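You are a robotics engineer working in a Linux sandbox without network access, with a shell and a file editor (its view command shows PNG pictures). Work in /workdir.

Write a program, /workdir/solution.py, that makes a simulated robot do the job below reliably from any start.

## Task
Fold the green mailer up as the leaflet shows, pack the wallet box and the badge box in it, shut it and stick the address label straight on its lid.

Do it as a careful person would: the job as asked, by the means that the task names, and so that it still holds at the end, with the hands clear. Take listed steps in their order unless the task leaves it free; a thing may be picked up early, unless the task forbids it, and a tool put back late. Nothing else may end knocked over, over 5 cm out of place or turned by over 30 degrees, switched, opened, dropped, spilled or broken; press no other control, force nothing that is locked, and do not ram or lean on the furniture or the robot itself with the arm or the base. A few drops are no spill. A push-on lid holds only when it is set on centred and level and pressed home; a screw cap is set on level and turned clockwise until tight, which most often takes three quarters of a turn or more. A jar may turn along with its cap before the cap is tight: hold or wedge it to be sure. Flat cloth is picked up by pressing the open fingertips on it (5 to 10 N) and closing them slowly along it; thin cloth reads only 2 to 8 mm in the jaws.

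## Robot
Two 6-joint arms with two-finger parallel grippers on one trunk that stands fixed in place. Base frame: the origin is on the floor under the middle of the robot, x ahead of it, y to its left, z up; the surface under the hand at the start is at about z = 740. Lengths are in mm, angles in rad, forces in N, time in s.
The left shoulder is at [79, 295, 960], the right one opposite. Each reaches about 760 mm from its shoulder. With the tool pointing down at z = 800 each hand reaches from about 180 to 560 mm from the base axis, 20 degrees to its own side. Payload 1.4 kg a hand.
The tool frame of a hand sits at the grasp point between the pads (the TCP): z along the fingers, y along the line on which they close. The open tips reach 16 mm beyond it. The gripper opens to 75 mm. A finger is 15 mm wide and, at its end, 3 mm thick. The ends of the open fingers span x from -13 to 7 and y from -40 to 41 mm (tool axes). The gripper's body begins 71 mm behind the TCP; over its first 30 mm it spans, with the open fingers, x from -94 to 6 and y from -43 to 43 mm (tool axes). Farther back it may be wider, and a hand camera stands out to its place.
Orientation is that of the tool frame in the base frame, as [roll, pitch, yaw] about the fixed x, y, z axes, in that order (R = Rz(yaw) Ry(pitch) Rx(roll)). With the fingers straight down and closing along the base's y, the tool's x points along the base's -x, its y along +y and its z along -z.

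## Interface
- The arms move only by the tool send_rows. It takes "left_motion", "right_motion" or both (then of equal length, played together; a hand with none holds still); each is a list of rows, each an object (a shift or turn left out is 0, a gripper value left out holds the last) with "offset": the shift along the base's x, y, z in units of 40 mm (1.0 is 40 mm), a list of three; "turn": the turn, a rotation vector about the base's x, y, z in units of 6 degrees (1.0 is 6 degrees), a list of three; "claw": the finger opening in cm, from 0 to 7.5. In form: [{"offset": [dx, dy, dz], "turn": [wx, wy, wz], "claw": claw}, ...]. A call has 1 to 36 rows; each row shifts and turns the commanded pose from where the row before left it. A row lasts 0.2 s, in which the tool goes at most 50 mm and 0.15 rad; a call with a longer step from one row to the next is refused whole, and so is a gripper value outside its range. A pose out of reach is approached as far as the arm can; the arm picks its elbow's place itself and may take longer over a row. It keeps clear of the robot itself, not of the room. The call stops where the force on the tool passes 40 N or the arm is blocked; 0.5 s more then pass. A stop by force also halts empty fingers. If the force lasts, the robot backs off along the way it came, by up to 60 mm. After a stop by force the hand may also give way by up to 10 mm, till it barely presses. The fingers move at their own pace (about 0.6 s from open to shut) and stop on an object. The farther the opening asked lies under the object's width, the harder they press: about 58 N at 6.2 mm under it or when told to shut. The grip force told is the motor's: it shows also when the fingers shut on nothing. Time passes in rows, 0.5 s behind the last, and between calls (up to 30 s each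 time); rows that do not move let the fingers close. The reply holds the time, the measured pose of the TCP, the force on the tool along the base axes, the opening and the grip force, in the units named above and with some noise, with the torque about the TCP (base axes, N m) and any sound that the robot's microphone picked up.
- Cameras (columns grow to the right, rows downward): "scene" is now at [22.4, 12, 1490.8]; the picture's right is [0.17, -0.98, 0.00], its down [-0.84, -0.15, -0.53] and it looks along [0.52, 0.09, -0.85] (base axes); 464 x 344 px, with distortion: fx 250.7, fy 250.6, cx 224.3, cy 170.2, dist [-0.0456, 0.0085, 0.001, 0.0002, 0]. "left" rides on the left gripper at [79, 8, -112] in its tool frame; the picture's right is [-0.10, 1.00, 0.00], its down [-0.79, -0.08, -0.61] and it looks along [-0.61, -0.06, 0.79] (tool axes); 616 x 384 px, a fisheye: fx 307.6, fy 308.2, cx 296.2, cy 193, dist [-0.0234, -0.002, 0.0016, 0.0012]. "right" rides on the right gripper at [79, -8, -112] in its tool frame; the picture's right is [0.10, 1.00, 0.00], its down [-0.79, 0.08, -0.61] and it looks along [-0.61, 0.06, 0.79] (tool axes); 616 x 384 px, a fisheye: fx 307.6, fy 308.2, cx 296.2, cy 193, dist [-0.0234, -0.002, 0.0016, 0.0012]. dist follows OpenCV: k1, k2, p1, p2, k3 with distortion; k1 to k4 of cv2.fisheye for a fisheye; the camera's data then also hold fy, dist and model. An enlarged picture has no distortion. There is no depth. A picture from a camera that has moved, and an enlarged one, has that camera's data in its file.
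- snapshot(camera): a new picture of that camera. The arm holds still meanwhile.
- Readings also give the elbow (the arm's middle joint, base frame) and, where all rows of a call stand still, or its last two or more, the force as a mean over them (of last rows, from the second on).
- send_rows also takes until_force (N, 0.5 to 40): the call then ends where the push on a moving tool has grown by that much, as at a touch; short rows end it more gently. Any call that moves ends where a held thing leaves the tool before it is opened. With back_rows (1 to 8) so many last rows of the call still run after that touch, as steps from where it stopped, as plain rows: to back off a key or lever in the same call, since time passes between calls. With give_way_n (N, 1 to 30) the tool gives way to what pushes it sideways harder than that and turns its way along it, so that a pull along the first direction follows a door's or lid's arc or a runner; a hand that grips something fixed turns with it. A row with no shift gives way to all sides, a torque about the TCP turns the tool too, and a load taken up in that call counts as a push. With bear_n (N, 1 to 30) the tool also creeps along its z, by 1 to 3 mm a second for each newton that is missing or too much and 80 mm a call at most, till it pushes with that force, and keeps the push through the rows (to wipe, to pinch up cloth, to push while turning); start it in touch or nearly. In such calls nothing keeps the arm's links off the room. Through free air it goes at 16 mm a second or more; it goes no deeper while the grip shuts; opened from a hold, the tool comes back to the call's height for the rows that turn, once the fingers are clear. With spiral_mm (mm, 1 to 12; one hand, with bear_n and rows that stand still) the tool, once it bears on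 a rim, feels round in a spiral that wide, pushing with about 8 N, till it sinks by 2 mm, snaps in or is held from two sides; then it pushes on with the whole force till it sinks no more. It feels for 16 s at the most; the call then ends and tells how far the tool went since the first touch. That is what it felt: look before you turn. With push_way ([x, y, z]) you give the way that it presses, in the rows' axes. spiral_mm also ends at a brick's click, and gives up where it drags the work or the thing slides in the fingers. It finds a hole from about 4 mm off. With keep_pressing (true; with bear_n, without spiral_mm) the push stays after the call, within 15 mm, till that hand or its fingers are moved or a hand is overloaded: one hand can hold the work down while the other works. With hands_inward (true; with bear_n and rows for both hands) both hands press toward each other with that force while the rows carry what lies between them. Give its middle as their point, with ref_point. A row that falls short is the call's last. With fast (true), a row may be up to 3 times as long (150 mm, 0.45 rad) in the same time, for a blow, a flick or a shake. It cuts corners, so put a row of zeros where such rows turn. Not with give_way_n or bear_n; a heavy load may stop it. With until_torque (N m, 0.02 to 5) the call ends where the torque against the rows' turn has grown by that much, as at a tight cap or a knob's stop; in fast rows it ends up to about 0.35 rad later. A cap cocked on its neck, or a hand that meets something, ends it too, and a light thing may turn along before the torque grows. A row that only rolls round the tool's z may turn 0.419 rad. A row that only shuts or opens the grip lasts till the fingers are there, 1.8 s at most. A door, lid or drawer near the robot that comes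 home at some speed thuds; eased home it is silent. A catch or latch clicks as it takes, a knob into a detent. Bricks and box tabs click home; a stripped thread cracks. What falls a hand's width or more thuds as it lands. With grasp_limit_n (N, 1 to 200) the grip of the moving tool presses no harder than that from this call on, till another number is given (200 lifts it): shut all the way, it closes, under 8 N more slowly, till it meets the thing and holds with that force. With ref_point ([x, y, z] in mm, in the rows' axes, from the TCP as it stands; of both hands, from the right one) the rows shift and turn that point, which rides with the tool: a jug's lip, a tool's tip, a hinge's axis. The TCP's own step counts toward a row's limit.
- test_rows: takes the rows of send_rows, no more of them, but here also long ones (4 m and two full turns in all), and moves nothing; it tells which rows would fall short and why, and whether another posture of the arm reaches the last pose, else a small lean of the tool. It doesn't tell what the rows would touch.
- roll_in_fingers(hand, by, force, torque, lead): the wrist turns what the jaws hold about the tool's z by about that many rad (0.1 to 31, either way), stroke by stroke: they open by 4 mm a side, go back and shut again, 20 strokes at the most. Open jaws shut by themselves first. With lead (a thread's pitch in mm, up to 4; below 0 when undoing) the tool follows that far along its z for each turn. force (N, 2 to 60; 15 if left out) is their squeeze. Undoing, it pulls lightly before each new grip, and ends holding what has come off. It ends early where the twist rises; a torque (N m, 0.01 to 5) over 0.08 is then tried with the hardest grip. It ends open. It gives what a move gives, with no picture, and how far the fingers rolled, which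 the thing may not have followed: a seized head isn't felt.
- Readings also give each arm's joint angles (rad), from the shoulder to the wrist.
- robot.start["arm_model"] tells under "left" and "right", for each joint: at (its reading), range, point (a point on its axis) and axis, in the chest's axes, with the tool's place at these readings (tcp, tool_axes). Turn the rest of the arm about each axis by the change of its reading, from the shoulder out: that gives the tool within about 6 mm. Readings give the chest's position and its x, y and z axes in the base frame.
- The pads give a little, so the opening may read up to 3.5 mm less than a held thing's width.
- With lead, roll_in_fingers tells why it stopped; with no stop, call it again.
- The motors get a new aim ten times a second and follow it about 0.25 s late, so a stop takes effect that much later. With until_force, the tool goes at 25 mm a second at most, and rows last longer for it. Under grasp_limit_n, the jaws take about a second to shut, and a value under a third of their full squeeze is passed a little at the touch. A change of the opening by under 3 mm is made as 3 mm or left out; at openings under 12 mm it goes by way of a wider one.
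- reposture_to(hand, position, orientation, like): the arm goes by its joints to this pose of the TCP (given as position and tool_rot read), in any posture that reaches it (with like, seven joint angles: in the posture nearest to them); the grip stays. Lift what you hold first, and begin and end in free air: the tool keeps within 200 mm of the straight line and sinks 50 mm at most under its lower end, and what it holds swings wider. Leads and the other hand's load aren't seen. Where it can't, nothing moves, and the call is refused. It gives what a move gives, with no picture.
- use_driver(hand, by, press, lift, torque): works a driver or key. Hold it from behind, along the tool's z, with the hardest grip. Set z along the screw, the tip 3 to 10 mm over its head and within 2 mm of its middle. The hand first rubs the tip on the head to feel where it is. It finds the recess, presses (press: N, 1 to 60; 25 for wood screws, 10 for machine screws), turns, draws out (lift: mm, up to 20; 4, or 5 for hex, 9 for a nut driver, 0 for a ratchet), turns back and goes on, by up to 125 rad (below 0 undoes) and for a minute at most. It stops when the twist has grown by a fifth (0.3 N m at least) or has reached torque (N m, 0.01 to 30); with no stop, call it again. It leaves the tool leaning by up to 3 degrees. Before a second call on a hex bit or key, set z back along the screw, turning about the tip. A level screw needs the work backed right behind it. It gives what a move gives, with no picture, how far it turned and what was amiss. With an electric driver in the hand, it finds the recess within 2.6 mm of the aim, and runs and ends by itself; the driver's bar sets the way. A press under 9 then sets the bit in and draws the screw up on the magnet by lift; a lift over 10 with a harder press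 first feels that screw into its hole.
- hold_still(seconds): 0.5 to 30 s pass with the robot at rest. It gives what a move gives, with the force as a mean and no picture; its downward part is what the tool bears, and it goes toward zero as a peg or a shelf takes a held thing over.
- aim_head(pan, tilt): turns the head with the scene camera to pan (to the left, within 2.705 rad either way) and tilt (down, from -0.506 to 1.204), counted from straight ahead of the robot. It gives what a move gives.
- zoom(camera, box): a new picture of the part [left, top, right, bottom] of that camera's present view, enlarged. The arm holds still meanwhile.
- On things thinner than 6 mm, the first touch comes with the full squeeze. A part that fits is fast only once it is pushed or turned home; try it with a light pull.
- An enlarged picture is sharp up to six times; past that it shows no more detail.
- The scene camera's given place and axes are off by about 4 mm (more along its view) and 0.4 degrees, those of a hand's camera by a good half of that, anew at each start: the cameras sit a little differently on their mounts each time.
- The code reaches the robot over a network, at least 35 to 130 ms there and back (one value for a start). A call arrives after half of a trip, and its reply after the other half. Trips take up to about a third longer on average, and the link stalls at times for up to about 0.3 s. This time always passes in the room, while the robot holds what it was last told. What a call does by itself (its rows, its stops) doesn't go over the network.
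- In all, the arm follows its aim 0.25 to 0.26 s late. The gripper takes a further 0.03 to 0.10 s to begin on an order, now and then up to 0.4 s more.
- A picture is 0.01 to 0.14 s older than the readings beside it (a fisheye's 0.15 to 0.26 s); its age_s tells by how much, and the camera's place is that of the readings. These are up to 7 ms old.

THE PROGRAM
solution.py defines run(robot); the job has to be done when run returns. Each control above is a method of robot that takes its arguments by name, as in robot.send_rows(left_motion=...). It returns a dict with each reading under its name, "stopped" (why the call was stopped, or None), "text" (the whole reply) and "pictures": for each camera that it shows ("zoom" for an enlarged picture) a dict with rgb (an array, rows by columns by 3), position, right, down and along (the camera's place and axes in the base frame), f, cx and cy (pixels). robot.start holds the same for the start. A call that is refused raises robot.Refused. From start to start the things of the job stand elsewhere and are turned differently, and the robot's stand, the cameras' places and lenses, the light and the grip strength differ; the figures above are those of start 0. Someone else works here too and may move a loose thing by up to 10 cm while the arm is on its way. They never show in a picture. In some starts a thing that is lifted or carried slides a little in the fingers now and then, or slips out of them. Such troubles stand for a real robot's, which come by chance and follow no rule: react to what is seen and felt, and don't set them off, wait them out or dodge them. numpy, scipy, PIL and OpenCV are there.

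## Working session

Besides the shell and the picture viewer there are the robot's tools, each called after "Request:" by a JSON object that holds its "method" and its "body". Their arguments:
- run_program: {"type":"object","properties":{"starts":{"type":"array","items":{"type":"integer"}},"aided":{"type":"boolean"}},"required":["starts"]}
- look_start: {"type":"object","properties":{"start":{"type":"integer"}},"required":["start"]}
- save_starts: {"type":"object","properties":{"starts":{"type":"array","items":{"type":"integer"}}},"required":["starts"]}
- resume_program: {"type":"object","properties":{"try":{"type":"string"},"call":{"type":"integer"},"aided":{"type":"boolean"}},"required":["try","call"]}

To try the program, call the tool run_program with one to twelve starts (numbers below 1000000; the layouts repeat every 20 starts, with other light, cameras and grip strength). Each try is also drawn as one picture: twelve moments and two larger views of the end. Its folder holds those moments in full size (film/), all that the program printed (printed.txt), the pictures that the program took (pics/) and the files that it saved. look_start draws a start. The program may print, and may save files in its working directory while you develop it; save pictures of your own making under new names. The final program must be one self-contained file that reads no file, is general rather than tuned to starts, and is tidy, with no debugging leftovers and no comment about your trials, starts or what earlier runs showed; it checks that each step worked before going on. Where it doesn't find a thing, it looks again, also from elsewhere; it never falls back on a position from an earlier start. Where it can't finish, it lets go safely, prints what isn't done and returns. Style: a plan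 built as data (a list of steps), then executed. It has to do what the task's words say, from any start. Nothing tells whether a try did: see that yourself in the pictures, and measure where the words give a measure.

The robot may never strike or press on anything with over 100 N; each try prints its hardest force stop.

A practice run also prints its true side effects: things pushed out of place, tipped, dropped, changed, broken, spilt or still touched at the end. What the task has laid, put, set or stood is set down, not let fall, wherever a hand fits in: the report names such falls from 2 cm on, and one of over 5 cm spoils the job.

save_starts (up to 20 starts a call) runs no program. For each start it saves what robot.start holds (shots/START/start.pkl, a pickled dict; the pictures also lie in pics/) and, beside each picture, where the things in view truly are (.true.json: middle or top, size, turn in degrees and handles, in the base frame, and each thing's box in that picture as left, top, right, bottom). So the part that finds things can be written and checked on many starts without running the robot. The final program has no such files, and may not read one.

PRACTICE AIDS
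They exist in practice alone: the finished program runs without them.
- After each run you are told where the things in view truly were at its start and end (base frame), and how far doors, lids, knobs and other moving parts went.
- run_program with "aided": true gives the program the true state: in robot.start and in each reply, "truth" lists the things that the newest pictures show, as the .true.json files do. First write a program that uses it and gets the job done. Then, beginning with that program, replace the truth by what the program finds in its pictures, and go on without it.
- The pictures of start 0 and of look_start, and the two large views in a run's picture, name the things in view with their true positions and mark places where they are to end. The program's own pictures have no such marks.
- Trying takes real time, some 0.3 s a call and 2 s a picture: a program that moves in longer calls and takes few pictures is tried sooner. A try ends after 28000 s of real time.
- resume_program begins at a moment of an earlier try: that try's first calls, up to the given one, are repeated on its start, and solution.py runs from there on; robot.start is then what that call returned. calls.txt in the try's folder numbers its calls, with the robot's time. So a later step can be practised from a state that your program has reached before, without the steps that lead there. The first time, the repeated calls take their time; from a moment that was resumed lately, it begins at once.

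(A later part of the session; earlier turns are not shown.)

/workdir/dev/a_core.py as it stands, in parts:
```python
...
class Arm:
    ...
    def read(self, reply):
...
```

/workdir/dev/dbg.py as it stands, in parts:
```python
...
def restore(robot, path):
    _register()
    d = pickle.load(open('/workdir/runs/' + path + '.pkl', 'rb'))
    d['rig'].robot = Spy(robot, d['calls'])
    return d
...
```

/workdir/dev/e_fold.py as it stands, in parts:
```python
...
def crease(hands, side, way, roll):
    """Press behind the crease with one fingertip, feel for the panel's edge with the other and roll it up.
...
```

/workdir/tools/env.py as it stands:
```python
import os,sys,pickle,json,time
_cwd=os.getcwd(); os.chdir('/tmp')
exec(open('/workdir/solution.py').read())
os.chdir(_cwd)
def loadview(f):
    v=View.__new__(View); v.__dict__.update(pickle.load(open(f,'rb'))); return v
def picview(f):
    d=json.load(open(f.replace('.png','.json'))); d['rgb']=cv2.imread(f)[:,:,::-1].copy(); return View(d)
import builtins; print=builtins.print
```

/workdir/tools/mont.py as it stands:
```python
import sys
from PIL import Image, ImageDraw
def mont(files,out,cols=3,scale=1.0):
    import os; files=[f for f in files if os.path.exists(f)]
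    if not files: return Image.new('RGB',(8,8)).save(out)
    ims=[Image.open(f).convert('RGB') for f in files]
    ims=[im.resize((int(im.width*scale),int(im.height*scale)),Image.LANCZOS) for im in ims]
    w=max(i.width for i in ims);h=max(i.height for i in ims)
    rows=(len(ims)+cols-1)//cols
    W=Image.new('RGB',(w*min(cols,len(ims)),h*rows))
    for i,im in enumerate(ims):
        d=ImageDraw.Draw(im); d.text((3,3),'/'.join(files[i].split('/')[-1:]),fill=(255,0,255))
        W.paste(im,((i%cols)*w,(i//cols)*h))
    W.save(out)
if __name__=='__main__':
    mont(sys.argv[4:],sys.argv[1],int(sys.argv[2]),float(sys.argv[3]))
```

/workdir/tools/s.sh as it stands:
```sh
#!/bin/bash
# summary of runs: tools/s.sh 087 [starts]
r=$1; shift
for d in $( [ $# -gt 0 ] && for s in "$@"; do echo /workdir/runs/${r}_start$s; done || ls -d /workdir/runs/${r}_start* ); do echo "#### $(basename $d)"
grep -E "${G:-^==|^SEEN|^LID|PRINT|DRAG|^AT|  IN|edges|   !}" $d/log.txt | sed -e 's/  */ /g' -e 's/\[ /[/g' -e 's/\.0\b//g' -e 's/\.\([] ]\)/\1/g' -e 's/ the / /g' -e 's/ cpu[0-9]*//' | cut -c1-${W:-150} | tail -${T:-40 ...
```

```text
truly, parts that move: green mailer right back ear turns from 90 (shut) to 0 (open) degrees: 0 at the start, 0 to 1.4 on the way, 1.4 at the end; green mailer right outer wall turns from 90 (shut) to 0 (open) degrees: 0 at the start, -5.1 to 2 on the way, -0.2 at the end; green mailer back wall turns from 90 (shut) to 0 (open) degrees: -0 at the start, -0.1 to 32.5 on the way, 26.6 at the end; green mailer right wall top turns from 90 (shut) to 0 (open) degrees: 0 at the start, -0.8 to 2 on the way, 0 at the end; green mailer right lid wing turns from 90 (shut) to 0 (open) degrees: 0 at the start, 0 to 1.2 on the way, 1.2 at the end; green mailer right inner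 wall turns from 90 (shut) to 0 (open) degrees: 0 at the start, 0 to 2.4 on the way, 0.2 at the end; green mailer lid turns from 90 (shut) to 0 (open) degrees: -0 at the start, -0 to 105.2 on the way, 54.2 at the end; green mailer right front ear turns from 90 (shut) to 0 (open) degrees: -0 at the start, -0 to 1.2 on the way, 1.2 at the end
Trying to crease the left wing: there is no room to get under the left wing.
Trying to crease the left wing: there is no room to get under the left wing.
Trying to crease the left wing: there is no room to get under the left wing.
STOPPED 4 tries to crease the left wing have failed

start 108: the program ran to its end; ended at 1960 s after 579 calls; force stops 1, the hardest at 40 N; side effects: order label is still touched; picture: runs/099_start108/film.png
truly, at the start (base frame, mm): green mailer middle [450.0, 162.0, 741.0], turned -56.0 degrees; wallet box middle [477.0, 414.0, 749.0], turned 73.0 degrees; green mailer inside top [453.0, 164.0, 743.0], turned -56.0 degrees; badge box middle [601.0, 297.0, 751.0], turned 120.0 degrees; address label middle [551.0, -137.0, 815.0], turned -67.0 degrees; green mailer left inner wall middle [350.0, 310.0, 741.0], turned to 0.0 degrees (shut 90.0, open 0.0); green mailer left wall top middle [368.0, 283.0, 741.0], turned to 0.0 degrees (shut 90.0, open 0.0); green mailer left outer wall middle [387.0, 256.0, 741.0], turned to 0.0 degrees (shut 90.0, open 0.0); green mailer left front ear middle [326.0, 203.0, 741.0], turned to -0.0 degrees (shut 90.0, open 0.0); green mailer left back ear middle [458.0, 292.0, 741.0], turned to 0.0 degrees (shut 90.0, open 0.0); green mailer right front ear middle [441.0, 33.0, 742.0], turned to -0.0 degrees (shut 90.0, open 0.0); green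 mailer front wall middle [383.0, 117.0, 742.0], turned to -0.0 degrees (shut 90.0, open 0.0); green mailer left lid wing middle [531.0, 330.0, 741.0], turned to 0.0 degrees (shut 90.0, open 0.0); green mailer back wall middle [517.0, 208.0, 741.0], turned to -0.0 degrees (shut 90.0, open 0.0); green mailer right outer wall middle [513.0, 69.0, 741.0], turned to -0.0 degrees (shut 90.0, open 0.0); green mailer right wall top middle [531.0, 41.0, 741.0], turned to -0.0 degrees (shut 90.0, open 0.0)
truly, at the end (base frame, mm): green mailer middle [393.0, -11.0, 741.0], turned -115.0 degrees; wallet box middle [403.0, -12.0, 752.0], turned -116.0 degrees; address label middle [267.0, -455.0, 934.0], turned 180.0 degrees; hanger bar middle [475.0, -646.0, 746.0], turned 180.0 degrees; green mailer right wall top middle [358.0, -84.0, 800.0], turned to 94.7 degrees (shut 90.0, open 0.0); green mailer right lid wing middle [358.0, -75.0, 797.0], turned to 88.5 degrees (shut 90.0, open 0.0); green mailer right outer wall middle [357.0, -87.0, 771.0], turned to 89.6 degrees (shut 90.0, open 0.0); green mailer right inner wall middle [360.0, -80.0, 771.0], turned to 84.6 degrees (shut 90.0, open 0.0); green mailer right front ear middle [332.0, -71.0, 770.0], turned to 89.4 degrees (shut 90.0, open 0.0)
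truly, parts that move: green mailer left inner wall turns from 90 (shut) to 0 (open) degrees: 0 at the start, 0 to 99.9 on the way, 85.8 at the end; green mailer left wall top turns from 90 (shut) to 0 (open) degrees: 0 at the start, -0.5 to 98.2 on the way, 93.5 at the end; green mailer left outer wall turns from 90 (shut) to 0 (open) degrees: 0 at the start, -1.7 to 94.4 on the way, 89.5 at the end; green mailer left front ear turns from 90 (shut) to 0 (open) degrees: -0 at the start, -8.9 to 126.5 on the way, 89.4 at the end; green mailer left back ear turns from 90 (shut) to 0 (open) degrees: 0 at the start, -6.4 to 128.7 on the way, 89.5 at the end; green mailer right front ear turns from 90 (shut) to 0 (open) degrees: -0 at the start, -20 to 146.3 on the way, 89.4 at the end; green mailer front wall turns from 90 (shut) to 0 (open) degrees: -0 at the start, -0 to 140.8 on the way, 89.3 at the end; green mailer left lid wing turns from 90 (shut) to 0 (open) degrees: 0 at the start, -3.7 to 147.6 on the way, 88.5 at the end
Trying to lay the label on the lid: a move was stopped in row 18 (right hand): the force on the tool passed its limit at 40 N (the readings are from a
Trying to lay the label on the lid: a move went out of reach, approached as far as the arm can: row 3 (row 3: the arm would meet the other arm; short 
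Trying to lay the label on the lid: the label isn't between the fingers.
STOPPED the label isn't to be seen

start 102: the program ran to its end; ended at 326 s after 143 calls; force stops 0; side effects: none; picture: runs/099_start102/film.png
truly, at the start (base frame, mm): green mailer middle [255.0, -146.0, 741.0], turned -81.0 degrees; wallet box middle [357.0, 123.0, 749.0], turned 59.0 degrees; green mailer inside top [259.0, -146.0, 743.0], turned -81.0 degrees; badge box middle [496.0, 209.0, 748.0], turned -73.0 degrees; address label middle [243.0, -499.0, 815.0], turned -51.0 degrees; green mailer right outer wall middle [273.0, -258.0, 741.0], turned to -0.0 degrees (shut 90.0, open 0.0); green mailer right back ear middle [350.0, -234.0, 741.0], turned to 0.0 degrees (shut 90.0, open 0.0); green mailer right wall top middle [278.0, -290.0, 741.0], turned to -0.0 degrees (shut 90.0, open 0.0); green mailer right inner wall middle [283.0, -322.0, 741.0], turned to -0.0 degrees (shut 90.0, open 0.0); green mailer left wall top middle [231.0, -2.0, 741.0], turned to -0.0 degrees (shut 90.0, open 0.0); green mailer left inner wall middle [226.0, 29.0, 741.0], turned to -0.0 degrees (shut 90.0, open 0.0); green mailer right front ear middle [193.0, -260.0, 741.0], turned to -0.0 degrees (shut 90.0, open 0.0); green mailer left back ear middle [317.0, -32.0, 741.0], turned to 0.0 degrees (shut 90.0, open 0.0); green mailer left outer wall middle [236.0, -35.0, 741.0], turned to -0.0 degrees (shut 90.0, open 0.0); green mailer back wall middle [335.0, -133.0, 741.0], turned to -0.0 degrees (shut 90.0, open 0.0); green mailer right lid wing middle [428.0, -212.0, 741.0], turned to 0.0 degrees (shut 90.0, open 0.0)
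truly, at the end (base frame, mm): green mailer middle [312.0, 81.0, 742.0], turned -77.0 degrees; wallet box middle [370.0, 387.0, 749.0], turned 59.0 degrees; green mailer inside top [316.0, 82.0, 743.0], turned -77.0 degrees; badge box middle [508.0, 387.0, 748.0], turned -73.0 degrees; address label middle [243.0, -499.0, 815.0], turned -51.0 degrees; label feeder middle [274.0, -473.0, 777.0], turned -51.0 degrees; green mailer left inner wall middle [271.0, 254.0, 742.0], turned to 0.1 degrees (shut 90.0, open 0.0); green mailer left wall top middle [278.0, 223.0, 742.0], turned to -0.0 degrees (shut 90.0, open 0.0); green mailer left outer wall middle [286.0, 191.0, 742.0], turned to 0.1 degrees (shut 90.0, open 0.0); green mailer left back ear middle [366.0, 199.0, 742.0], turned to 0.0 degrees (shut 90.0, open 0.0); green mailer left front ear middle [211.0, 163.0, 742.0], turned to 0.0 degrees (shut 90.0, open 0.0); green mailer left lid wing middle [447.0, 209.0, 742.0], turned to 0.0 degrees (shut 90.0, open 0.0); green mailer back wall middle [391.0, 100.0, 741.0], turned to -0.0 degrees (shut 90.0, open 0.0); green mailer lid middle [468.0, 118.0, 742.0], turned to 0.0 degrees (shut 90.0, open 0.0); green mailer right inner wall middle [353.0, -92.0, 742.0], turned to -0.0 degrees (shut 90.0, open 0.0)
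truly, parts that move: green mailer right outer wall turns from 90 (shut) to 0 (open) degrees: -0 at the start, -0 to -0 on the way, 0 at the end; green mailer right back ear turns from 90 (shut) to 0 (open) degrees: 0 at the start, 0 to 0.1 on the way, 0.1 at the end; green mailer right wall top turns from 90 (shut) to 0 (open) degrees: -0 at the start, -0 to 0.1 on the way, 0.1 at the end; green mailer right inner wall turns from 90 (shut) to 0 (open) degrees: -0 at the start, -0 to -0 on the way, -0 at the end; green mailer left wall top turns from 90 (shut) to 0 (open) degrees: -0 at the start, -0.1 to 0.1 on the way, -0 at the end; green mailer left inner wall turns from 90 (shut) to 0 (open) degrees: -0 at the start, -0 to 0.1 on the way, 0.1 at the end; green mailer right front ear turns from 90 (shut) to 0 (open) degrees: -0 at the start, -0 to -0 on the way, 0 at the end; green mailer left back ear turns from 90 (shut) to 0 (open) degrees: 0 at the start, 0 to 0 on the way, 0 at the end
Trying to crease the front wall: a move was stopped in row 6 (left hand): the arm was blocked (hand on something outside); the commanded pose is now t
Trying to crease the front wall: a move was stopped in row 5 (left hand): the arm was blocked (hand on something outside); the commanded pose is now t
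Trying to crease the front wall: a move was stopped in row 5 (left hand): the arm was blocked (hand on something outside); the commanded pose is now t
Trying to crease the front wall: a move was stopped in row 4 (left hand): the arm was blocked (hand on something outside); the commanded pose is now t
STOPPED 4 tries to crease the front wall have failed

start 103: the program ran to its end; ended at 2073 s after 614 calls; force stops 0; side effects: none; picture: runs/099_start103/film.png
truly, at the start (base frame, mm): green mailer middle [290.0, 157.0, 741.0], turned -114.0 degrees; wallet box middle [346.0, 336.0, 752.0], turned -107.0 degrees; green mailer inside top [294.0, 156.0, 743.0], turned -114.0 degrees; badge box middle [511.0, 352.0, 748.0], turned -122.0 degrees; address label middle [512.0, -269.0, 815.0], turned -122.0 degrees; green mailer left inner wall middle [361.0, 320.0, 741.0], turned to -0.0 degrees (shut 90.0, open 0.0); green mailer right wall top middle [231.0, 24.0, 741.0], turned to 0.0 degrees (shut 90.0, open 0.0); green mailer left wall top middle [349.0, 291.0, 741.0], turned to -0.0 degrees (shut 90.0, open 0.0); green mailer right back ear middle [322.0, 31.0, 741.0], turned to 0.0 degrees (shut 90.0, open 0.0); green mailer right inner wall middle [219.0, -6.0, 741.0], turned to 0.0 degrees (shut 90.0, open 0.0); green mailer right outer wall middle [245.0, 54.0, 741.0], turned to 0.0 degrees (shut 90.0, open 0.0); green mailer left outer wall middle [335.0, 261.0, 741.0], turned to -0.0 degrees (shut 90.0, open 0.0); green mailer left front ear middle [258.0, 283.0, 742.0], turned to -0.0 degrees (shut 90.0, open 0.0); green mailer right lid wing middle [400.0, 7.0, 741.0], turned to 0.0 degrees (shut 90.0, open 0.0); green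 mailer left back ear middle [404.0, 219.0, 741.0], turned to 0.0 degrees (shut 90.0, open 0.0); green mailer right front ear middle [176.0, 95.0, 742.0], turned to -0.0 degrees (shut 90.0, open 0.0)
truly, at the end (base frame, mm): green mailer middle [382.0, -12.0, 741.0], turned -106.0 degrees; address label middle [377.0, -22.0, 800.0], turned -108.0 degrees; hanger bar middle [375.0, -696.0, 746.0], turned 180.0 degrees; label feeder middle [548.0, -289.0, 777.0], turned -122.0 degrees; green mailer right wall top middle [360.0, -89.0, 800.0], turned to 94.0 degrees (shut 90.0, open 0.0); green mailer right outer wall middle [359.0, -92.0, 771.0], turned to 89.6 degrees (shut 90.0, open 0.0); green mailer right inner wall middle [361.0, -86.0, 771.0], turned to 85.3 degrees (shut 90.0, open 0.0); green mailer right lid wing middle [363.0, -82.0, 777.0], turned to 89.0 degrees (shut 90.0, open 0.0); green mailer left wall top middle [403.0, 65.0, 800.0], turned to 93.6 degrees (shut 90.0, open 0.0)
truly, parts that move: green mailer left inner wall turns from 90 (shut) to 0 (open) degrees: -0 at the start, -1 to 108.7 on the way, 85.7 at the end; green mailer right wall top turns from 90 (shut) to 0 (open) degrees: 0 at the start, -0.5 to 98.4 on the way, 94 at the end; green mailer left wall top turns from 90 (shut) to 0 (open) degrees: -0 at the start, -0.4 to 98.4 on the way, 93.6 at the end; green mailer right back ear turns from 90 (shut) to 0 (open) degrees: 0 at the start, -6.3 to 147 on the way, 89.5 at the end; green mailer right inner wall turns from 90 (shut) to 0 (open) degrees: 0 at the start, -0.4 to 99.3 on the way, 85.3 at the end; green mailer right outer wall turns from 90 (shut) to 0 (open) degrees: 0 at the start, -0.1 to 90.4 on the way, 89.6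 at the end; green mailer left outer wall turns from 90 (shut) to 0 (open) degrees: -0 at the start, -0.2 to 94.2 on the way, 89.5 at the end; green mailer left front ear turns from 90 (shut) to 0 (open) degrees: -0 at the start, -8.7 to 127.8 on the way, 89.4 at the end
Trying to pack the wallet box: the wallet box isn't where it was.
DONE

start 104: the program ran to its end; ended at 128 s after 75 calls; force stops 0; side effects: none; picture: runs/099_start104/film.png
truly, at the start (base frame, mm): green mailer middle [284.0, 62.0, 742.0], turned -70.0 degrees; wallet box middle [232.0, 290.0, 751.0], turned -177.0 degrees; green mailer inside top [287.0, 64.0, 743.0], turned -70.0 degrees; badge box middle [345.0, 283.0, 748.0], turned -5.0 degrees; address label middle [368.0, -330.0, 815.0], turned -119.0 degrees; green mailer left back ear middle [323.0, 186.0, 741.0], turned to 0.0 degrees (shut 90.0, open 0.0); green mailer left inner wall middle [223.0, 229.0, 742.0], turned to -0.0 degrees (shut 90.0, open 0.0); green mailer left wall top middle [234.0, 199.0, 742.0], turned to -0.0 degrees (shut 90.0, open 0.0); green mailer right front ear middle [244.0, -61.0, 742.0], turned to -0.0 degrees (shut 90.0, open 0.0); green mailer left outer wall middle [245.0, 169.0, 742.0], turned to 0.0 degrees (shut 90.0, open 0.0); green mailer right outer wall middle [322.0, -44.0, 742.0], turned to -0.0 degrees (shut 90.0, open 0.0); green mailer left lid wing middle [402.0, 205.0, 741.0], turned to 0.0 degrees (shut 90.0, open 0.0); green mailer right wall top middle [334.0, -75.0, 742.0], turned to -0.0 degrees (shut 90.0, open 0.0); green mailer front wall middle [208.0, 35.0, 742.0], turned to -0.0 degrees (shut 90.0, open 0.0); green mailer right inner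 wall middle [345.0, -105.0, 742.0], turned to -0.0 degrees (shut 90.0, open 0.0); green mailer right back ear middle [394.0, -6.0, 741.0], turned to 0.0 degrees (shut 90.0, open 0.0)
truly, at the end (base frame, mm): green mailer middle [284.0, 62.0, 742.0], turned -70.0 degrees; wallet box middle [232.0, 290.0, 751.0], turned -177.0 degrees; green mailer inside top [287.0, 64.0, 743.0], turned -70.0 degrees; badge box middle [345.0, 283.0, 748.0], turned -5.0 degrees; address label middle [368.0, -330.0, 815.0], turned -119.0 degrees; label feeder middle [403.0, -350.0, 777.0], turned -119.0 degrees; green mailer left inner wall middle [223.0, 229.0, 742.0], turned to -0.0 degrees (shut 90.0, open 0.0); green mailer left wall top middle [234.0, 199.0, 742.0], turned to -0.0 degrees (shut 90.0, open 0.0); green mailer left back ear middle [323.0, 186.0, 741.0], turned to 0.0 degrees (shut 90.0, open 0.0); green mailer left lid wing middle [402.0, 205.0, 741.0], turned to 0.0 degrees (shut 90.0, open 0.0); green mailer left outer wall middle [245.0, 169.0, 742.0], turned to 0.0 degrees (shut 90.0, open 0.0); hanger bar middle [375.0, -745.0, 746.0], turned -180.0 degrees; green mailer left front ear middle [174.0, 131.0, 742.0], turned to -0.0 degrees (shut 90.0, open 0.0); green mailer right inner wall middle [345.0, -105.0, 742.0], turned to -0.0 degrees (shut 90.0, open 0.0); green mailer lid middle [434.0, 118.0, 741.0], turned to -0.0 degrees (shut 90.0, open 0.0); green mailer back wall middle [360.0, 90.0, 741.0], turned to 0.0 degrees (shut 90.0, open 0.0)
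truly, parts that move: green mailer left back ear turns from 90 (shut) to 0 (open) degrees: 0 at the start, 0 to 0 on the way, 0 at the end; green mailer left inner wall turns from 90 (shut) to 0 (open) degrees: -0 at the start, -0 to -0 on the way, -0 at the end; green mailer left wall top turns from 90 (shut) to 0 (open) degrees: -0 at the start, -0 to -0 on the way, -0 at the end; green mailer right front ear turns from 90 (shut) to 0 (open) degrees: -0 at the start, -0 to -0 on the way, -0 at the end; green mailer left outer wall turns from 90 (shut) to 0 (open) degrees: 0 at the start, 0 to 0 on the way, 0 at the end; green mailer right outer wall turns from 90 (shut) to 0 (open) degrees: -0 at the start, -0 to -0 on the way, -0 at the end; green mailer left lid wing turns from 90 (shut) to 0 (open) degrees: 0 at the start, 0 to 0 on the way, 0 at the end; green mailer right wall top turns from 90 (shut) to 0 (open) degrees: -0 at the start, -0 to -0 on the way, -0 at the end
Trying to slide the wallet box aside: the wallet box isn't where it was.
Trying to slide the wallet box aside: the wallet box isn't where it was.
Trying to slide the wallet box aside: the wallet box isn't where it was.
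Trying to slide the wallet box aside: the wallet box isn't where it was.
STOPPED 4 tries to slide the wallet box aside have failed

start 107: the program ran to its end; ended at 1728 s after 428 calls; force stops 2, the hardest at 40 N; side effects: none; picture: runs/099_start107/film.png
truly, at the start (base frame, mm): green mailer middle [311.0, 195.0, 741.0], turned -82.0 degrees; wallet box middle [584.0, 301.0, 751.0], turned -42.0 degrees; green mailer inside top [315.0, 196.0, 743.0], turned -82.0 degrees; badge box middle [469.0, 484.0, 748.0], turned 48.0 degrees; address label middle [529.0, -138.0, 815.0], turned -94.0 degrees; green mailer right front ear middle [247.0, 83.0, 741.0], turned to -0.0 degrees (shut 90.0, open 0.0); green mailer right wall top middle [332.0, 51.0, 742.0], turned to -0.0 degrees (shut 90.0, open 0.0); green mailer right inner wall middle [337.0, 19.0, 742.0], turned to -0.0 degrees (shut 90.0, open 0.0); green mailer right outer wall middle [327.0, 84.0, 742.0], turned to -0.0 degrees (shut 90.0, open 0.0); green mailer right back ear middle [404.0, 106.0, 742.0], turned to -0.0 degrees (shut 90.0, open 0.0); green mailer left outer wall middle [294.0, 307.0, 741.0], turned to 0.0 degrees (shut 90.0, open 0.0); green mailer front wall middle [231.0, 184.0, 741.0], turned to 0.0 degrees (shut 90.0, open 0.0); green mailer left front ear middle [217.0, 285.0, 741.0], turned to 0.0 degrees (shut 90.0, open 0.0); green mailer left wall top middle [290.0, 340.0, 741.0], turned to -0.0 degrees (shut 90.0, open 0.0); green mailer left back ear middle [375.0, 308.0, 741.0], turned to 0.0 degrees (shut 90.0, open 0.0); green mailer left inner wall middle [285.0, 371.0, 742.0], turned to -0.0 degrees (shut 90.0, open 0.0)
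truly, at the end (base frame, mm): green mailer middle [461.0, 144.0, 742.0], turned -75.0 degrees; wallet box middle [518.0, 388.0, 749.0], turned -42.0 degrees; green mailer inside top [464.0, 145.0, 743.0], turned -75.0 degrees; badge box middle [411.0, 470.0, 748.0], turned 48.0 degrees; address label middle [529.0, -138.0, 815.0], turned -94.0 degrees; green mailer left lid wing middle [487.0, 247.0, 851.0], turned to -0.7 degrees (shut 90.0, open 0.0); hanger bar middle [425.0, -645.0, 746.0], turned -180.0 degrees; green mailer left wall top middle [440.0, 221.0, 800.0], turned to 94.9 degrees (shut 90.0, open 0.0); green mailer left outer wall middle [439.0, 225.0, 771.0], turned to 89.6 degrees (shut 90.0, open 0.0); green mailer left inner wall middle [441.0, 218.0, 771.0], turned to 84.3 degrees (shut 90.0, open 0.0); green mailer left back ear middle [468.0, 229.0, 770.0], turned to 89.4 degrees (shut 90.0, open 0.0); green mailer tuck flap middle [511.0, 157.0, 926.0], turned to 0.1 degrees (shut 90.0, open 0.0); green mailer lid middle [510.0, 157.0, 850.0], turned to -0.3 degrees (shut 90.0, open 0.0); green mailer front wall middle [411.0, 131.0, 771.0], turned to 91.3 degrees (shut 90.0, open 0.0); green mailer back wall middle [510.0, 157.0, 771.0], turned to 90.1 degrees (shut 90.0, open 0.0)
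truly, parts that move: green mailer right front ear turns from 90 (shut) to 0 (open) degrees: -0 at the start, -20.9 to 128.4 on the way, 75.6 at the end; green mailer right wall top turns from 90 (shut) to 0 (open) degrees: -0 at the start, -0.4 to 0.7 on the way, 0.1 at the end; green mailer right inner wall turns from 90 (shut) to 0 (open) degrees: -0 at the start, -0 to 0.4 on the way, 0.3 at the end; green mailer right outer wall turns from 90 (shut) to 0 (open) degrees: -0 at the start, -0.1 to 2.5 on the way, 0.7 at the end; green mailer right back ear turns from 90 (shut) to 0 (open) degrees: -0 at the start, -5.8 to 134 on the way, 64 at the end; green mailer left outer wall turns from 90 (shut) to 0 (open) degrees: 0 at the start, -0.5 to 94.2 on the way, 89.6 at the end; green mailer front wall turns from 90 (shut) to 0 (open) degrees: 0 at the start, 0 to 140.3 on the way, 91.3 at the end; green mailer left front ear turns from 90 (shut) to 0 (open) degrees: 0 at the start, -7.9 to 127.7 on the way, 89.5 at the end
Trying to crease the front wall: a move was stopped in row 9 (left hand): the force on the tool passed its limit at 40 N (the readings are from after 
Trying to stand the front wall up: a move was stopped in row 7 (left hand): the force on the tool passed its limit at 40 N (the readings are from afte
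Trying to close the left side: a move was stopped in row 10 (right hand): the arm was blocked (hand on something outside); the commanded pose is now t
STOPPED 4 tries to close the left side have failed

start 109: the program ran to its end; ended at 493 s after 184 calls; force stops 0; side effects: order box lid is still touched; order box right dust is still touched; picture: runs/099_start109/film.png
truly, at the start (base frame, mm): green mailer middle [286.0, 32.0, 742.0], turned -118.0 degrees; wallet box middle [440.0, 195.0, 751.0], turned -117.0 degrees; green mailer inside top [290.0, 31.0, 743.0], turned -118.0 degrees; badge box middle [556.0, 253.0, 748.0], turned -90.0 degrees; address label middle [446.0, -307.0, 815.0], turned -52.0 degrees; green mailer right outer wall middle [233.0, -67.0, 742.0], turned to -0.0 degrees (shut 90.0, open 0.0); green mailer right back ear middle [308.0, -95.0, 741.0], turned to 0.0 degrees (shut 90.0, open 0.0); green mailer right wall top middle [217.0, -96.0, 742.0], turned to -0.0 degrees (shut 90.0, open 0.0); green mailer right inner wall middle [202.0, -124.0, 742.0], turned to -0.0 degrees (shut 90.0, open 0.0); green mailer right front ear middle [168.0, -20.0, 742.0], turned to -0.0 degrees (shut 90.0, open 0.0); green mailer back wall middle [358.0, -6.0, 741.0], turned to 0.0 degrees (shut 90.0, open 0.0); green mailer front wall middle [215.0, 71.0, 742.0], turned to -0.0 degrees (shut 90.0, open 0.0); green mailer left inner wall middle [371.0, 189.0, 742.0], turned to -0.0 degrees (shut 90.0, open 0.0); green mailer right lid wing middle [384.0, -126.0, 742.0], turned to 0.0 degrees (shut 90.0, open 0.0); green mailer left wall top middle [356.0, 161.0, 742.0], turned to -0.0 degrees (shut 90.0, open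 0.0); green mailer left front ear middle [265.0, 160.0, 742.0], turned to -0.0 degrees (shut 90.0, open 0.0)
truly, at the end (base frame, mm): green mailer middle [213.0, 120.0, 754.0], turned 171.0 degrees; wallet box middle [322.0, 507.0, 749.0], turned 151.0 degrees; green mailer inside top [212.0, 116.0, 757.0], turned 171.0 degrees; badge box middle [168.0, 382.0, 748.0], turned 145.0 degrees; address label middle [446.0, -307.0, 815.0], turned -52.0 degrees; green mailer tuck flap middle [234.0, 246.0, 795.0], turned to 0.1 degrees (shut 90.0, open 0.0); green mailer left lid wing middle [302.0, 158.0, 814.0], turned to -61.8 degrees (shut 90.0, open 0.0); green mailer lid middle [221.0, 171.0, 795.0], turned to 28.0 degrees (shut 90.0, open 0.0); label feeder middle [478.0, -282.0, 777.0], turned -52.0 degrees; green mailer front wall middle [226.0, 197.0, 748.0], turned to 28.5 degrees (shut 90.0, open 0.0); green mailer left front ear middle [326.0, 179.0, 749.0], turned to 1.2 degrees (shut 90.0, open 0.0); hanger bar middle [375.0, -746.0, 746.0], turned 180.0 degrees; green mailer back wall middle [209.0, 96.0, 781.0], turned to 137.5 degrees (shut 90.0, open 0.0); green mailer left outer wall middle [324.0, 101.0, 755.0], turned to 0.5 degrees (shut 90.0, open 0.0); green mailer left back ear middle [309.0, 77.0, 782.0], turned to -5.0 degrees (shut 90.0, open 0.0); green mailer left wall top middle [357.0, 96.0, 755.0], turned to 0.2 degrees (shut 90.0, open 0.0)
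truly, parts that move: green mailer right outer wall turns from 90 (shut) to 0 (open) degrees: -0 at the start, -0 to 0.9 on the way, 0 at the end; green mailer right back ear turns from 90 (shut) to 0 (open) degrees: 0 at the start, -2.3 to 0.6 on the way, -2.3 at the end; green mailer right wall top turns from 90 (shut) to 0 (open) degrees: -0 at the start, -0.3 to 0.1 on the way, -0.3 at the end; green mailer right inner wall turns from 90 (shut) to 0 (open) degrees: -0 at the start, -0 to 0.3 on the way, 0.3 at the end; green mailer right front ear turns from 90 (shut) to 0 (open) degrees: -0 at the start, -0 to 1 on the way, 0.9 at the end; green mailer back wall turns from 90 (shut) to 0 (open) degrees: 0 at the start, 0 to 139.2 on the way, 137.5 at the end; green mailer front wall turns from 90 (shut) to 0 (open) degrees: -0 at the start, -0 to 54.3 on the way, 28.5 at the end; green mailer left inner wall turns from 90 (shut) to 0 (open) degrees: -0 at the start, -0 to 0.1 on the way, 0.1 at the end
Trying to stand the back wall up: a move went out of reach, approached as far as the arm can: row 22 (row 22: the arm would meet the robot's body; sho
Trying to stand the front wall up: a move was stopped in row 22 (left hand): the held thing left the tool; the commanded pose is now the measured one.
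STOPPED the green mailer isn't to be seen

start 118: the program ran to its end; ended at 1724 s after 460 calls; force stops 1, the hardest at 40 N; side effects: none; picture: runs/099_start118/film.png
truly, at the start (base frame, mm): green mailer middle [297.0, 59.0, 741.0], turned -92.0 degrees; wallet box middle [376.0, 331.0, 749.0], turned 87.0 degrees; green mailer inside top [301.0, 59.0, 743.0], turned -92.0 degrees; badge box middle [504.0, 321.0, 748.0], turned 59.0 degrees; address label middle [407.0, -346.0, 815.0], turned -126.0 degrees; green mailer right outer wall middle [293.0, -54.0, 741.0], turned to -0.0 degrees (shut 90.0, open 0.0); green mailer right wall top middle [292.0, -87.0, 741.0], turned to -0.0 degrees (shut 90.0, open 0.0); green mailer right front ear middle [214.0, -41.0, 741.0], turned to -0.0 degrees (shut 90.0, open 0.0); green mailer right inner wall middle [291.0, -119.0, 741.0], turned to -0.0 degrees (shut 90.0, open 0.0); green mailer right back ear middle [373.0, -46.0, 741.0], turned to 0.0 degrees (shut 90.0, open 0.0); green mailer front wall middle [216.0, 62.0, 741.0], turned to 0.0 degrees (shut 90.0, open 0.0); green mailer back wall middle [378.0, 57.0, 741.0], turned to -0.0 degrees (shut 90.0, open 0.0); green mailer left outer wall middle [300.0, 172.0, 741.0], turned to -0.0 degrees (shut 90.0, open 0.0); green mailer right lid wing middle [454.0, -39.0, 741.0], turned to 0.0 degrees (shut 90.0, open 0.0); green mailer left wall top middle [301.0, 205.0, 741.0], turned to -0.0 degrees (shut 90.0, open 0.0); green mailer left front ear middle [220.0, 164.0, 741.0], turned to -0.0 degrees (shut 90.0, open 0.0)
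truly, at the end (base frame, mm): green mailer middle [389.0, 104.0, 741.0], turned -78.0 degrees; wallet box middle [371.0, 382.0, 749.0], turned 87.0 degrees; green mailer inside top [393.0, 105.0, 743.0], turned -78.0 degrees; badge box middle [494.0, 384.0, 748.0], turned 59.0 degrees; address label middle [407.0, -346.0, 815.0], turned -126.0 degrees; label feeder middle [439.0, -370.0, 777.0], turned -126.0 degrees; green mailer left lid wing middle [423.0, 206.0, 851.0], turned to -5.5 degrees (shut 90.0, open 0.0); green mailer left wall top middle [372.0, 182.0, 800.0], turned to 94.0 degrees (shut 90.0, open 0.0); green mailer left outer wall middle [372.0, 186.0, 771.0], turned to 89.6 degrees (shut 90.0, open 0.0); green mailer left inner wall middle [373.0, 179.0, 771.0], turned to 85.3 degrees (shut 90.0, open 0.0); green mailer left back ear middle [401.0, 188.0, 770.0], turned to 89.4 degrees (shut 90.0, open 0.0); green mailer tuck flap middle [441.0, 115.0, 926.0], turned to 0.1 degrees (shut 90.0, open 0.0); hanger bar middle [375.0, -746.0, 746.0], turned 180.0 degrees; green mailer lid middle [440.0, 114.0, 850.0], turned to -0.8 degrees (shut 90.0, open 0.0); green mailer front wall middle [339.0, 94.0, 771.0], turned to 90.9 degrees (shut 90.0, open 0.0); green mailer back wall middle [439.0, 114.0, 771.0], turned to 90.1 degrees (shut 90.0, open 0.0)
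truly, parts that move: green mailer right outer wall turns from 90 (shut) to 0 (open) degrees: -0 at the start, -0.2 to 1.3 on the way, 0.1 at the end; green mailer right wall top turns from 90 (shut) to 0 (open) degrees: -0 at the start, -1.4 to 12 on the way, -1.3 at the end; green mailer right front ear turns from 90 (shut) to 0 (open) degrees: -0 at the start, -29.8 to 147.7 on the way, 88.1 at the end; green mailer right inner wall turns from 90 (shut) to 0 (open) degrees: -0 at the start, -1 to 16 on the way, 2.2 at the end; green mailer right back ear turns from 90 (shut) to 0 (open) degrees: 0 at the start, -6.3 to 152.3 on the way, 90.8 at the end; green mailer front wall turns from 90 (shut) to 0 (open) degrees: 0 at the start, 0 to 140.7 on the way, 90.9 at the end; green mailer back wall turns from 90 (shut) to 0 (open) degrees: -0 at the start, -0.2 to 91.3 on the way, 90.1 at the end; green mailer left outer wall turns from 90 (shut) to 0 (open) degrees: -0 at the start, -0.1 to 94.1 on the way, 89.6 at the end
Trying to crease the front wall: a move was stopped in row 11 (left hand): the force on the tool passed its limit at 40 N (the readings are from after
Trying to crease the right inner wall: a move was stopped in row 9 (left hand): the arm was blocked (hand on something outside); the commanded pose is
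STOPPED 4 tries to crease the right inner wall have failed
```

```bash
cd /workdir
for s in 104 102; do G='^==|^SEEN|^AT|PRINT|DRAG|   !|over|edges|need' W=140 T=14 tools/s.sh 099 $s; done; ls runs/099_start104 | tr '\n' ' '
```

```text
#### 099_start104
AT badge box [340 282] 174 [-5 -0] -0.7 0
== 58 slide wallet box aside t0
 need slide wallet box aside 1.34
PRINT Trying to slide wallet box aside: wallet box isn't where it was.
SEEN [278 64] -70 [284, 62, 742] -70 fit 2
AT wallet box [197 288] 3 [-35 -2] 0.1 4
AT badge box [340 282] 174 [-5 -0] -0.7 0
== 66 slide wallet box aside t0
 need slide wallet box aside 1.34
PRINT Trying to slide wallet box aside: wallet box isn't where it was.
SEEN [278 64] -70 [284, 62, 742] -70 fit 2
AT wallet box [197 288] 3 [-35 -2] 0.1 4
AT badge box [340 282] 174 [-5 -0] -0.7 0
PRINT STOPPED 4 tries to slide wallet box aside have failed
#### 099_start102
 ! 111 ['stopped in row 5 (left hand): arm was blocked (hand on something outside); commanded pose is now measured one']
PRINT Trying to crease front wall: a move was stopped in row 5 (left hand): arm was blocked (hand on something outside); commanded pose is n
SEEN [309 87] -76 [309, 80, 742] -77 fit 4
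== 116 crease front wall t0
 need get under front wall 1.2
 ! 123 ['stopped in row 5 (left hand): arm was blocked (hand on something outside); commanded pose is now measured one']
PRINT Trying to crease front wall: a move was stopped in row 5 (left hand): arm was blocked (hand on something outside); commanded pose is n
SEEN [310 87] -76 [310, 81, 741] -77 fit 4
== 128 crease front wall t0
 need get under front wall 1.24
 ! 137 ['stopped in row 4 (left hand): arm was blocked (hand on something outside); commanded pose is now measured one']
PRINT Trying to crease front wall: a move was stopped in row 4 (left hand): arm was blocked (hand on something outside); commanded pose is n
SEEN [311 88] -76 [312, 81, 742] -77 fit 4
PRINT STOPPED 4 tries to crease front wall have failed
042.pkl 042over.png 042over.view 046SEEN.png 046SEEN.view 050.pkl 050over.png 050over.view 054SEEN.png 054SEEN.view 058.pkl 058over.png 058over.view 062SEEN.png 062SEEN.view 066.pkl 066over.png 066over.view 070SEEN.png 070SEEN.view 074x.pkl calls.txt film film.png log.txt pics printed.txt scene.png scene.view solution.py 
```

```bash
cd /workdir && cat dev/c_things.py | sed -n 5,88p; grep -v '^==' runs/099_start102/log.txt | sed -n 1,40p | grep -E 'SEEN|creas|set_d|DRAG|edges|AT' | cut -c1-120 | tail -14; python3 tools/mont.py /tmp/m.png 2 0.8 runs/099_start104/scene.png runs/099_start104/042over.png
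```

```text
GOODS = {"wallet box": (85, 52, 18), "badge box": (80, 45, 17)}
COLOURS = {"wallet box": "dark", "badge box": "yellow"}
LABEL, FEEDER = (60, 85, 0), (120, 118, 75)
ON_LID = pose((12, 0, WALL))
CELL = 4.0
XS, YS = np.arange(-100, 1100, CELL), np.arange(-850, 950, CELL)


def laid_out(view, image, z=TABLE):
    """An image of a view's size laid out on a level plane; rows follow YS and columns XS."""
    x, y = np.meshgrid(XS, YS)
    return np.nan_to_num(sample(image.astype(np.float32), view.project(np.stack([x, y, 0 * x + z], -1))))


def hide(view, points, radii=None):
    """Note that balls, or else the hull of the points, cover part of a view."""
    at = view.project(points).clip(-5000, 5000).astype(np.int32)
    if radii is None:
        cv2.fillConvexPoly(view.hidden, cv2.convexHull(at), 1)
        return
    depths = carry(inv(view.pose), points)[:, 2]
    for place, depth, radius in zip(at.tolist(), depths, radii):
        if depth > radius:
            cv2.circle(view.hidden, place, int(view.focal[0] * radius / depth + 1), 1, -1)


def spot(layers, yaws, z=TABLE):
    """Slide and turn outlines over laid-out votes. Gives the best pose and its score, which is 1 at most."""
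    half = int(max(np.linalg.norm(outline, axis=1).max() for _, outline in layers) / CELL) + 5
    best = (-1.0, None)
    for yaw in yaws:
        total = 0
        for votes, outline in layers:
            shape = np.zeros((2 * half + 1,) * 2, np.uint8)
            cv2.fillPoly(shape, [np.round(outline @ flat(0, 0, yaw)[:2, :2].T / CELL + half).astype(np.int32)], 1)
            stamp = shape - 0.7 * (cv2.dilate(shape, np.ones((7, 7))) - shape)
            total = total + cv2.matchTemplate(votes, stamp.astype(np.float32), cv2.TM_CCORR) / (shape + stamp * (stamp < 0) * -1).sum()
        _, score, _, (col, row) = cv2.minMaxLoc(total / len(layers))
        if score > best[0]:
            best = (score, flat(XS[col + half], YS[row + half], yaw, z))
    return best[::-1]


def match(view, votes, corners, guess):
    """Slide and turn a convex thing till it covers the most votes. Gives its pose and the mean vote on it."""
    def covered(place):
        shape = np.zeros(votes.shape, np.uint8)
        at = view.project(carry(place, corners)).clip(-2000, 2000)
        cv2.fillConvexPoly(shape, cv2.convexHull(np.round(at * 16).astype(np.int32)), 255, cv2.LINE_AA, 4)
        return (votes * shape).sum(), shape.sum() + 1

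    moves = np.array([(x, y, 0, 0, 0, yaw / 45) for x in (0, -1, 1) for y in (0, -1, 1) for yaw in (0, -1, 1)])
    for step in (8, 8, 4, 4, 2, 2, 1, 1, 0.5, 0.5, 0.25):
        guess = max((nudged(guess, move * step) for move in moves), key=lambda place: covered(place)[0])
    return guess, np.divide(*covered(guess))


def table_edges(view):
    """The x of the table's near edge and the y of its left one."""
    tints = Tints(view)
    top = laid_out(view, (tints.wood + tints.green + tints.yellow - 0.5) * tints.known)
    near = XS[top[np.abs(YS - 100) < 350][:, XS < 450].sum(0)[::-1].cumsum()[::-1].argmax()]
    return near, YS[YS > 0][top[YS > 0][:, np.abs(XS - near - 200) < 180].sum(1).cumsum().argmax()]


def spot_leaflet(view, blank):
    """The pose of the white leaflet that stands behind the flat blank, 60 mm behind its foot."""
    tints, within = Tints(view), (np.abs(XS - blank[0, 3] - 470) < 220) * (np.abs(YS - 50) < 550)[:, None]
    paper = np.minimum(4 * tints.white + tints.green, 1)
    votes = laid_out(view, (paper - 3 * (1 - paper) * tints.wood) * tints.known) * within
    return spot([(votes, block("leaflet", pose(), (420, 120, 0)).outline)], range(-102, -77, 3))


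def spot_label(view, within):
    tints, top = Tints(view), TABLE + FEEDER[2]
    white, dark = (laid_out(view, (2 * tint - 1) * tints.known, top) * within for tint in (tints.white, tints.dark))
    around = np.array([(-60, -19), (-32, -19), (-32, 44), (32, 44), (32, -19), (60, -19), (60, 99), (-60, 99)])
    return spot([(white, block("label", pose(), LABEL).outline), (dark, around)], range(-180, 180, 5), top)


def spot_box(view, name, within):
    size = GOODS[name]
    votes = laid_out(view, Tints(view).votes(COLOURS[name]), TABLE + size[2] / 2) * within
    return spot([(votes, block(name, pose(), size).outline)], range(0, 180, 6))
AT address label [ 251. -493.] -50 [8. 6.] 1.0 0
AT wallet box [355. 130.] 59 [-2.  6.] -0.3 0
AT badge box [492. 216.] 108 [-4.  7.] 0.9 0
edges 188.0 470.0 leaflet [640. -66.] -90
SEEN  [ 257. -141.] -80 [255.0, -146.0, 741.0] -81.0 fit 2
AT wallet box [363. 391.] 58 [-7.  4.] -0.9 0
AT badge box [492. 216.] 108 [-4.  7.] 0.9 0
SEEN  [ 257. -141.] -80 [255.0, -146.0, 741.0] -81.0 fit 2
AT wallet box [363. 391.] 58 [-7.  4.] -0.9 0
AT badge box [500. 393.] 109 [-8.  6.] 1.6 0
  DRAG to [290. -60.] -80
SEEN  [286. -76.] -82 [284.0, -82.0, 742.0] -82.0 fit 2
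  DRAG to [305. 120.] -70
```

View /tmp/m.png

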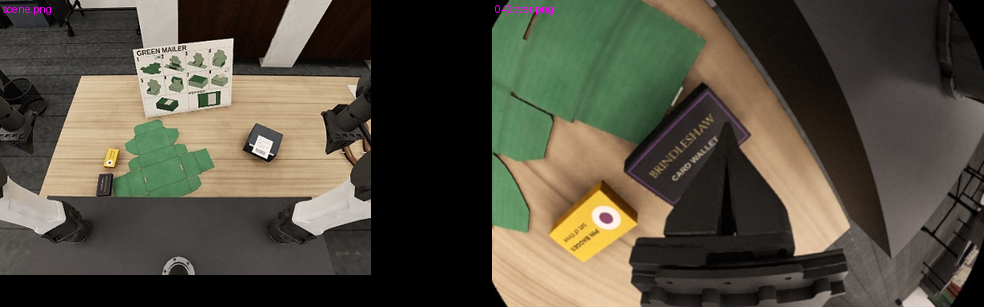

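```bash
cd /workdir && f(){ grep -B$3 -m1 "   ! $2 " runs/099_start$1/log.txt | sed -e 's/  */ /g' -e 's/\.0\b//g' | cut -c1-135; }; grep -o '   ! [0-9]* ..stopped.\{60\}' runs/099_start1{02,07,18,00}/log.txt | cut -c15-; echo; f 102 $(grep -m1 -o '   ! [0-9]*' runs/099_start102/log.txt | tr -dc 0-9) 7; grep -A1 -m1 '   ! ' runs/099_start102/log.txt | tail -1 | cut -c1-150; ls runs/099_start102/film | head -14 | tr '\n' ' '
```

```text
102/log.txt:   ! 99 ['stopped in row 6 (left hand): the arm was blocked (hand on somethin
102/log.txt:   ! 111 ['stopped in row 5 (left hand): the arm was blocked (hand on somethin
102/log.txt:   ! 123 ['stopped in row 5 (left hand): the arm was blocked (hand on somethin
102/log.txt:   ! 137 ['stopped in row 4 (left hand): the arm was blocked (hand on somethin
107/log.txt:   ! 75 ['stopped in row 9 (left hand): the force on the tool passed its limi
107/log.txt:   ! 163 ['stopped in row 7 (left hand): the force on the tool passed its limi
107/log.txt:   ! 306 ['stopped in row 7 (left hand): the held thing left the tool; the com
107/log.txt:   ! 391 ['stopped in row 10 (right hand): the arm was blocked (hand on someth
107/log.txt:   ! 407 ['stopped in row 7 (left hand): the held thing left the tool; the com
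107/log.txt:   ! 412 ['stopped in row 6 (left hand): the held thing left the tool; the com
118/log.txt:   ! 89 ['stopped in row 11 (left hand): the force on the tool passed its lim
118/log.txt:   ! 392 ['stopped in row 6 (right hand): the held thing left the tool; the co
118/log.txt:   ! 417 ['stopped in row 9 (left hand): the arm was blocked (hand on somethin
100/log.txt:   ! 336 ['stopped in row 6 (left hand): the held thing left the tool; the com
100/log.txt:   ! 341 ['stopped in row 8 (left hand): the held thing left the tool; the com
100/log.txt:   ! 346 ['stopped in row 7 (left hand): the held thing left the tool; the com
100/log.txt:   ! 390 ['stopped in row 4 (right hand): the force on the tool passed its lim
100/log.txt:   ! 412 ['stopped in row 4 (left hand): the held thing left the tool; the com
100/log.txt:   ! 415 ['stopped in row 15 (left hand): the held thing left the tool; the co

88 follo r -86,97,6 m2,-2,-1 f-4,1,-7 w0 
SEEN [308. 87.] -76 [308, 80, 742] -77 fit 4
 need get under the front wall 1.15
95 set_d l 29,-81,15 m1,-1,1 f0,0,-1 w75 M=[308,80,742]-77
96 set_d l 25,-83,6 m5,1,2 f1,1,-19 w74 M=[308,80,741]-77
97 catch l 26,-71,3 m4,-5,3 f1,1,-16 w48 M=[307,80,741]-77
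98 catch l 26,-72,3 m4,-4,2 f1,1,-17 w47 M=[308,80,741]-77
 ! 99 ['stopped in row 6 (left hand): the arm was blocked (hand on something outside); the commanded pose is now the measured one']
99 catch l 26,-82,5 m0,0,0 f0,0,0 w69 M=[308,80,742]-77
00_0s.png 01_12s.png 02_36s.png 03_68s.png 04_69s.png 05_95s.png 06_108s.png 07_134s.png 08_171s.png 09_214s.png 10_262s.png 11_326s.png 
```

```bash
cd /workdir; cat > tools/ck.py <<'E'
# offline look at a checkpoint: python3 tools/ck.py RUN_startK/NNN 'code'
import sys
_a=sys.argv[1:]; sys.argv=[0,'']
exec(open('/workdir/tools/dry2.py').read())
class _R:
    start=st; calls=0
def load(path):
    global rig
    import __main__
    d=restore(_R(),path); rig=d['rig']; return d['hands']
h=load(_a[0]); exec(_a[1])
E
sed -n 28,38p dev/dbg.py; ls runs/099_start102/*.pkl runs/099_start118/4*.pkl runs/099_start107/3*.pkl | xargs -n1 basename | tr '\n' ' '; python3 tools/ck.py 099_start102/103 "
side,way=best_straddle(Rehearsal(h,h.mailer.place),SIDES,'front wall',(-30,30,-45,45),lambda w:crease_path(w,45))
a=h.arms[side]
for t in (5.5,2,0,-2):
    T=way.tool(-BEHIND,CARD,t,75); q=a.solve(T)[0]; _,p,ax=a.chain(q); lv=np.cross(ax,carry(T,TIP)-p); F=-min(20,strongest(a,way.tool(-BEHIND,CARD,0,75)))*UP-2*way.out
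    w=lv@F/a.STIFFNESS; g=gap(T,a.chain(q+w)[0]); print(side,F.round(1),np.degrees(q).round(),np.degrees(w).round(1),np.linalg.norm(g[:3]).round(),np.linalg.norm(g[3:]).round(2),(lv@F/1000).round(1))
" 2>&1 | tail -5
```

```text
        return out + (f" M={m['centre']} {m['yaw']} t{m['tilt']}" if m else '')
def state(rig, side, tag='', frame=None):
    a = rig.arms[side]; F = np.eye(4) if frame is None else inv(frame); R = F[:3, :3]
    log(f'[{rig.robot.calls}]', tag, side[0], 'tip', carry(F, a.tip()), 'miss', R @ a.miss(), 'push', R @ a.push(), f'w{a.width:.0f}', rig.robot.angles())
import types
_m = types.ModuleType('sol'); sys.modules['sol'] = _m
def _register():
    for k, v in list(globals().items()):
        if isinstance(v, type) and v.__module__ in (__name__, 'sol', 'builtins') and k not in ('Spy',) and not k.startswith('_'):
            try: v.__module__ = 'sol'; setattr(_m, k, v)
            except TypeError: pass
038.pkl 052.pkl 065.pkl 104.pkl 116.pkl 128.pkl 142x.pkl 321.pkl 361.pkl 396.pkl 411.pkl 422.pkl 459x.pkl     h=load(_a[0]); exec(_a[1])
  File "/workdir/tools/ck.py", line 10, in load
    d=restore(_R(),path); rig=d['rig']; return d['hands']
  File "<string>", line 2409, in restore
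FileNotFoundError: [Errno 2] No such file or directory: '/workdir/runs/099_start102/103.pkl'
```

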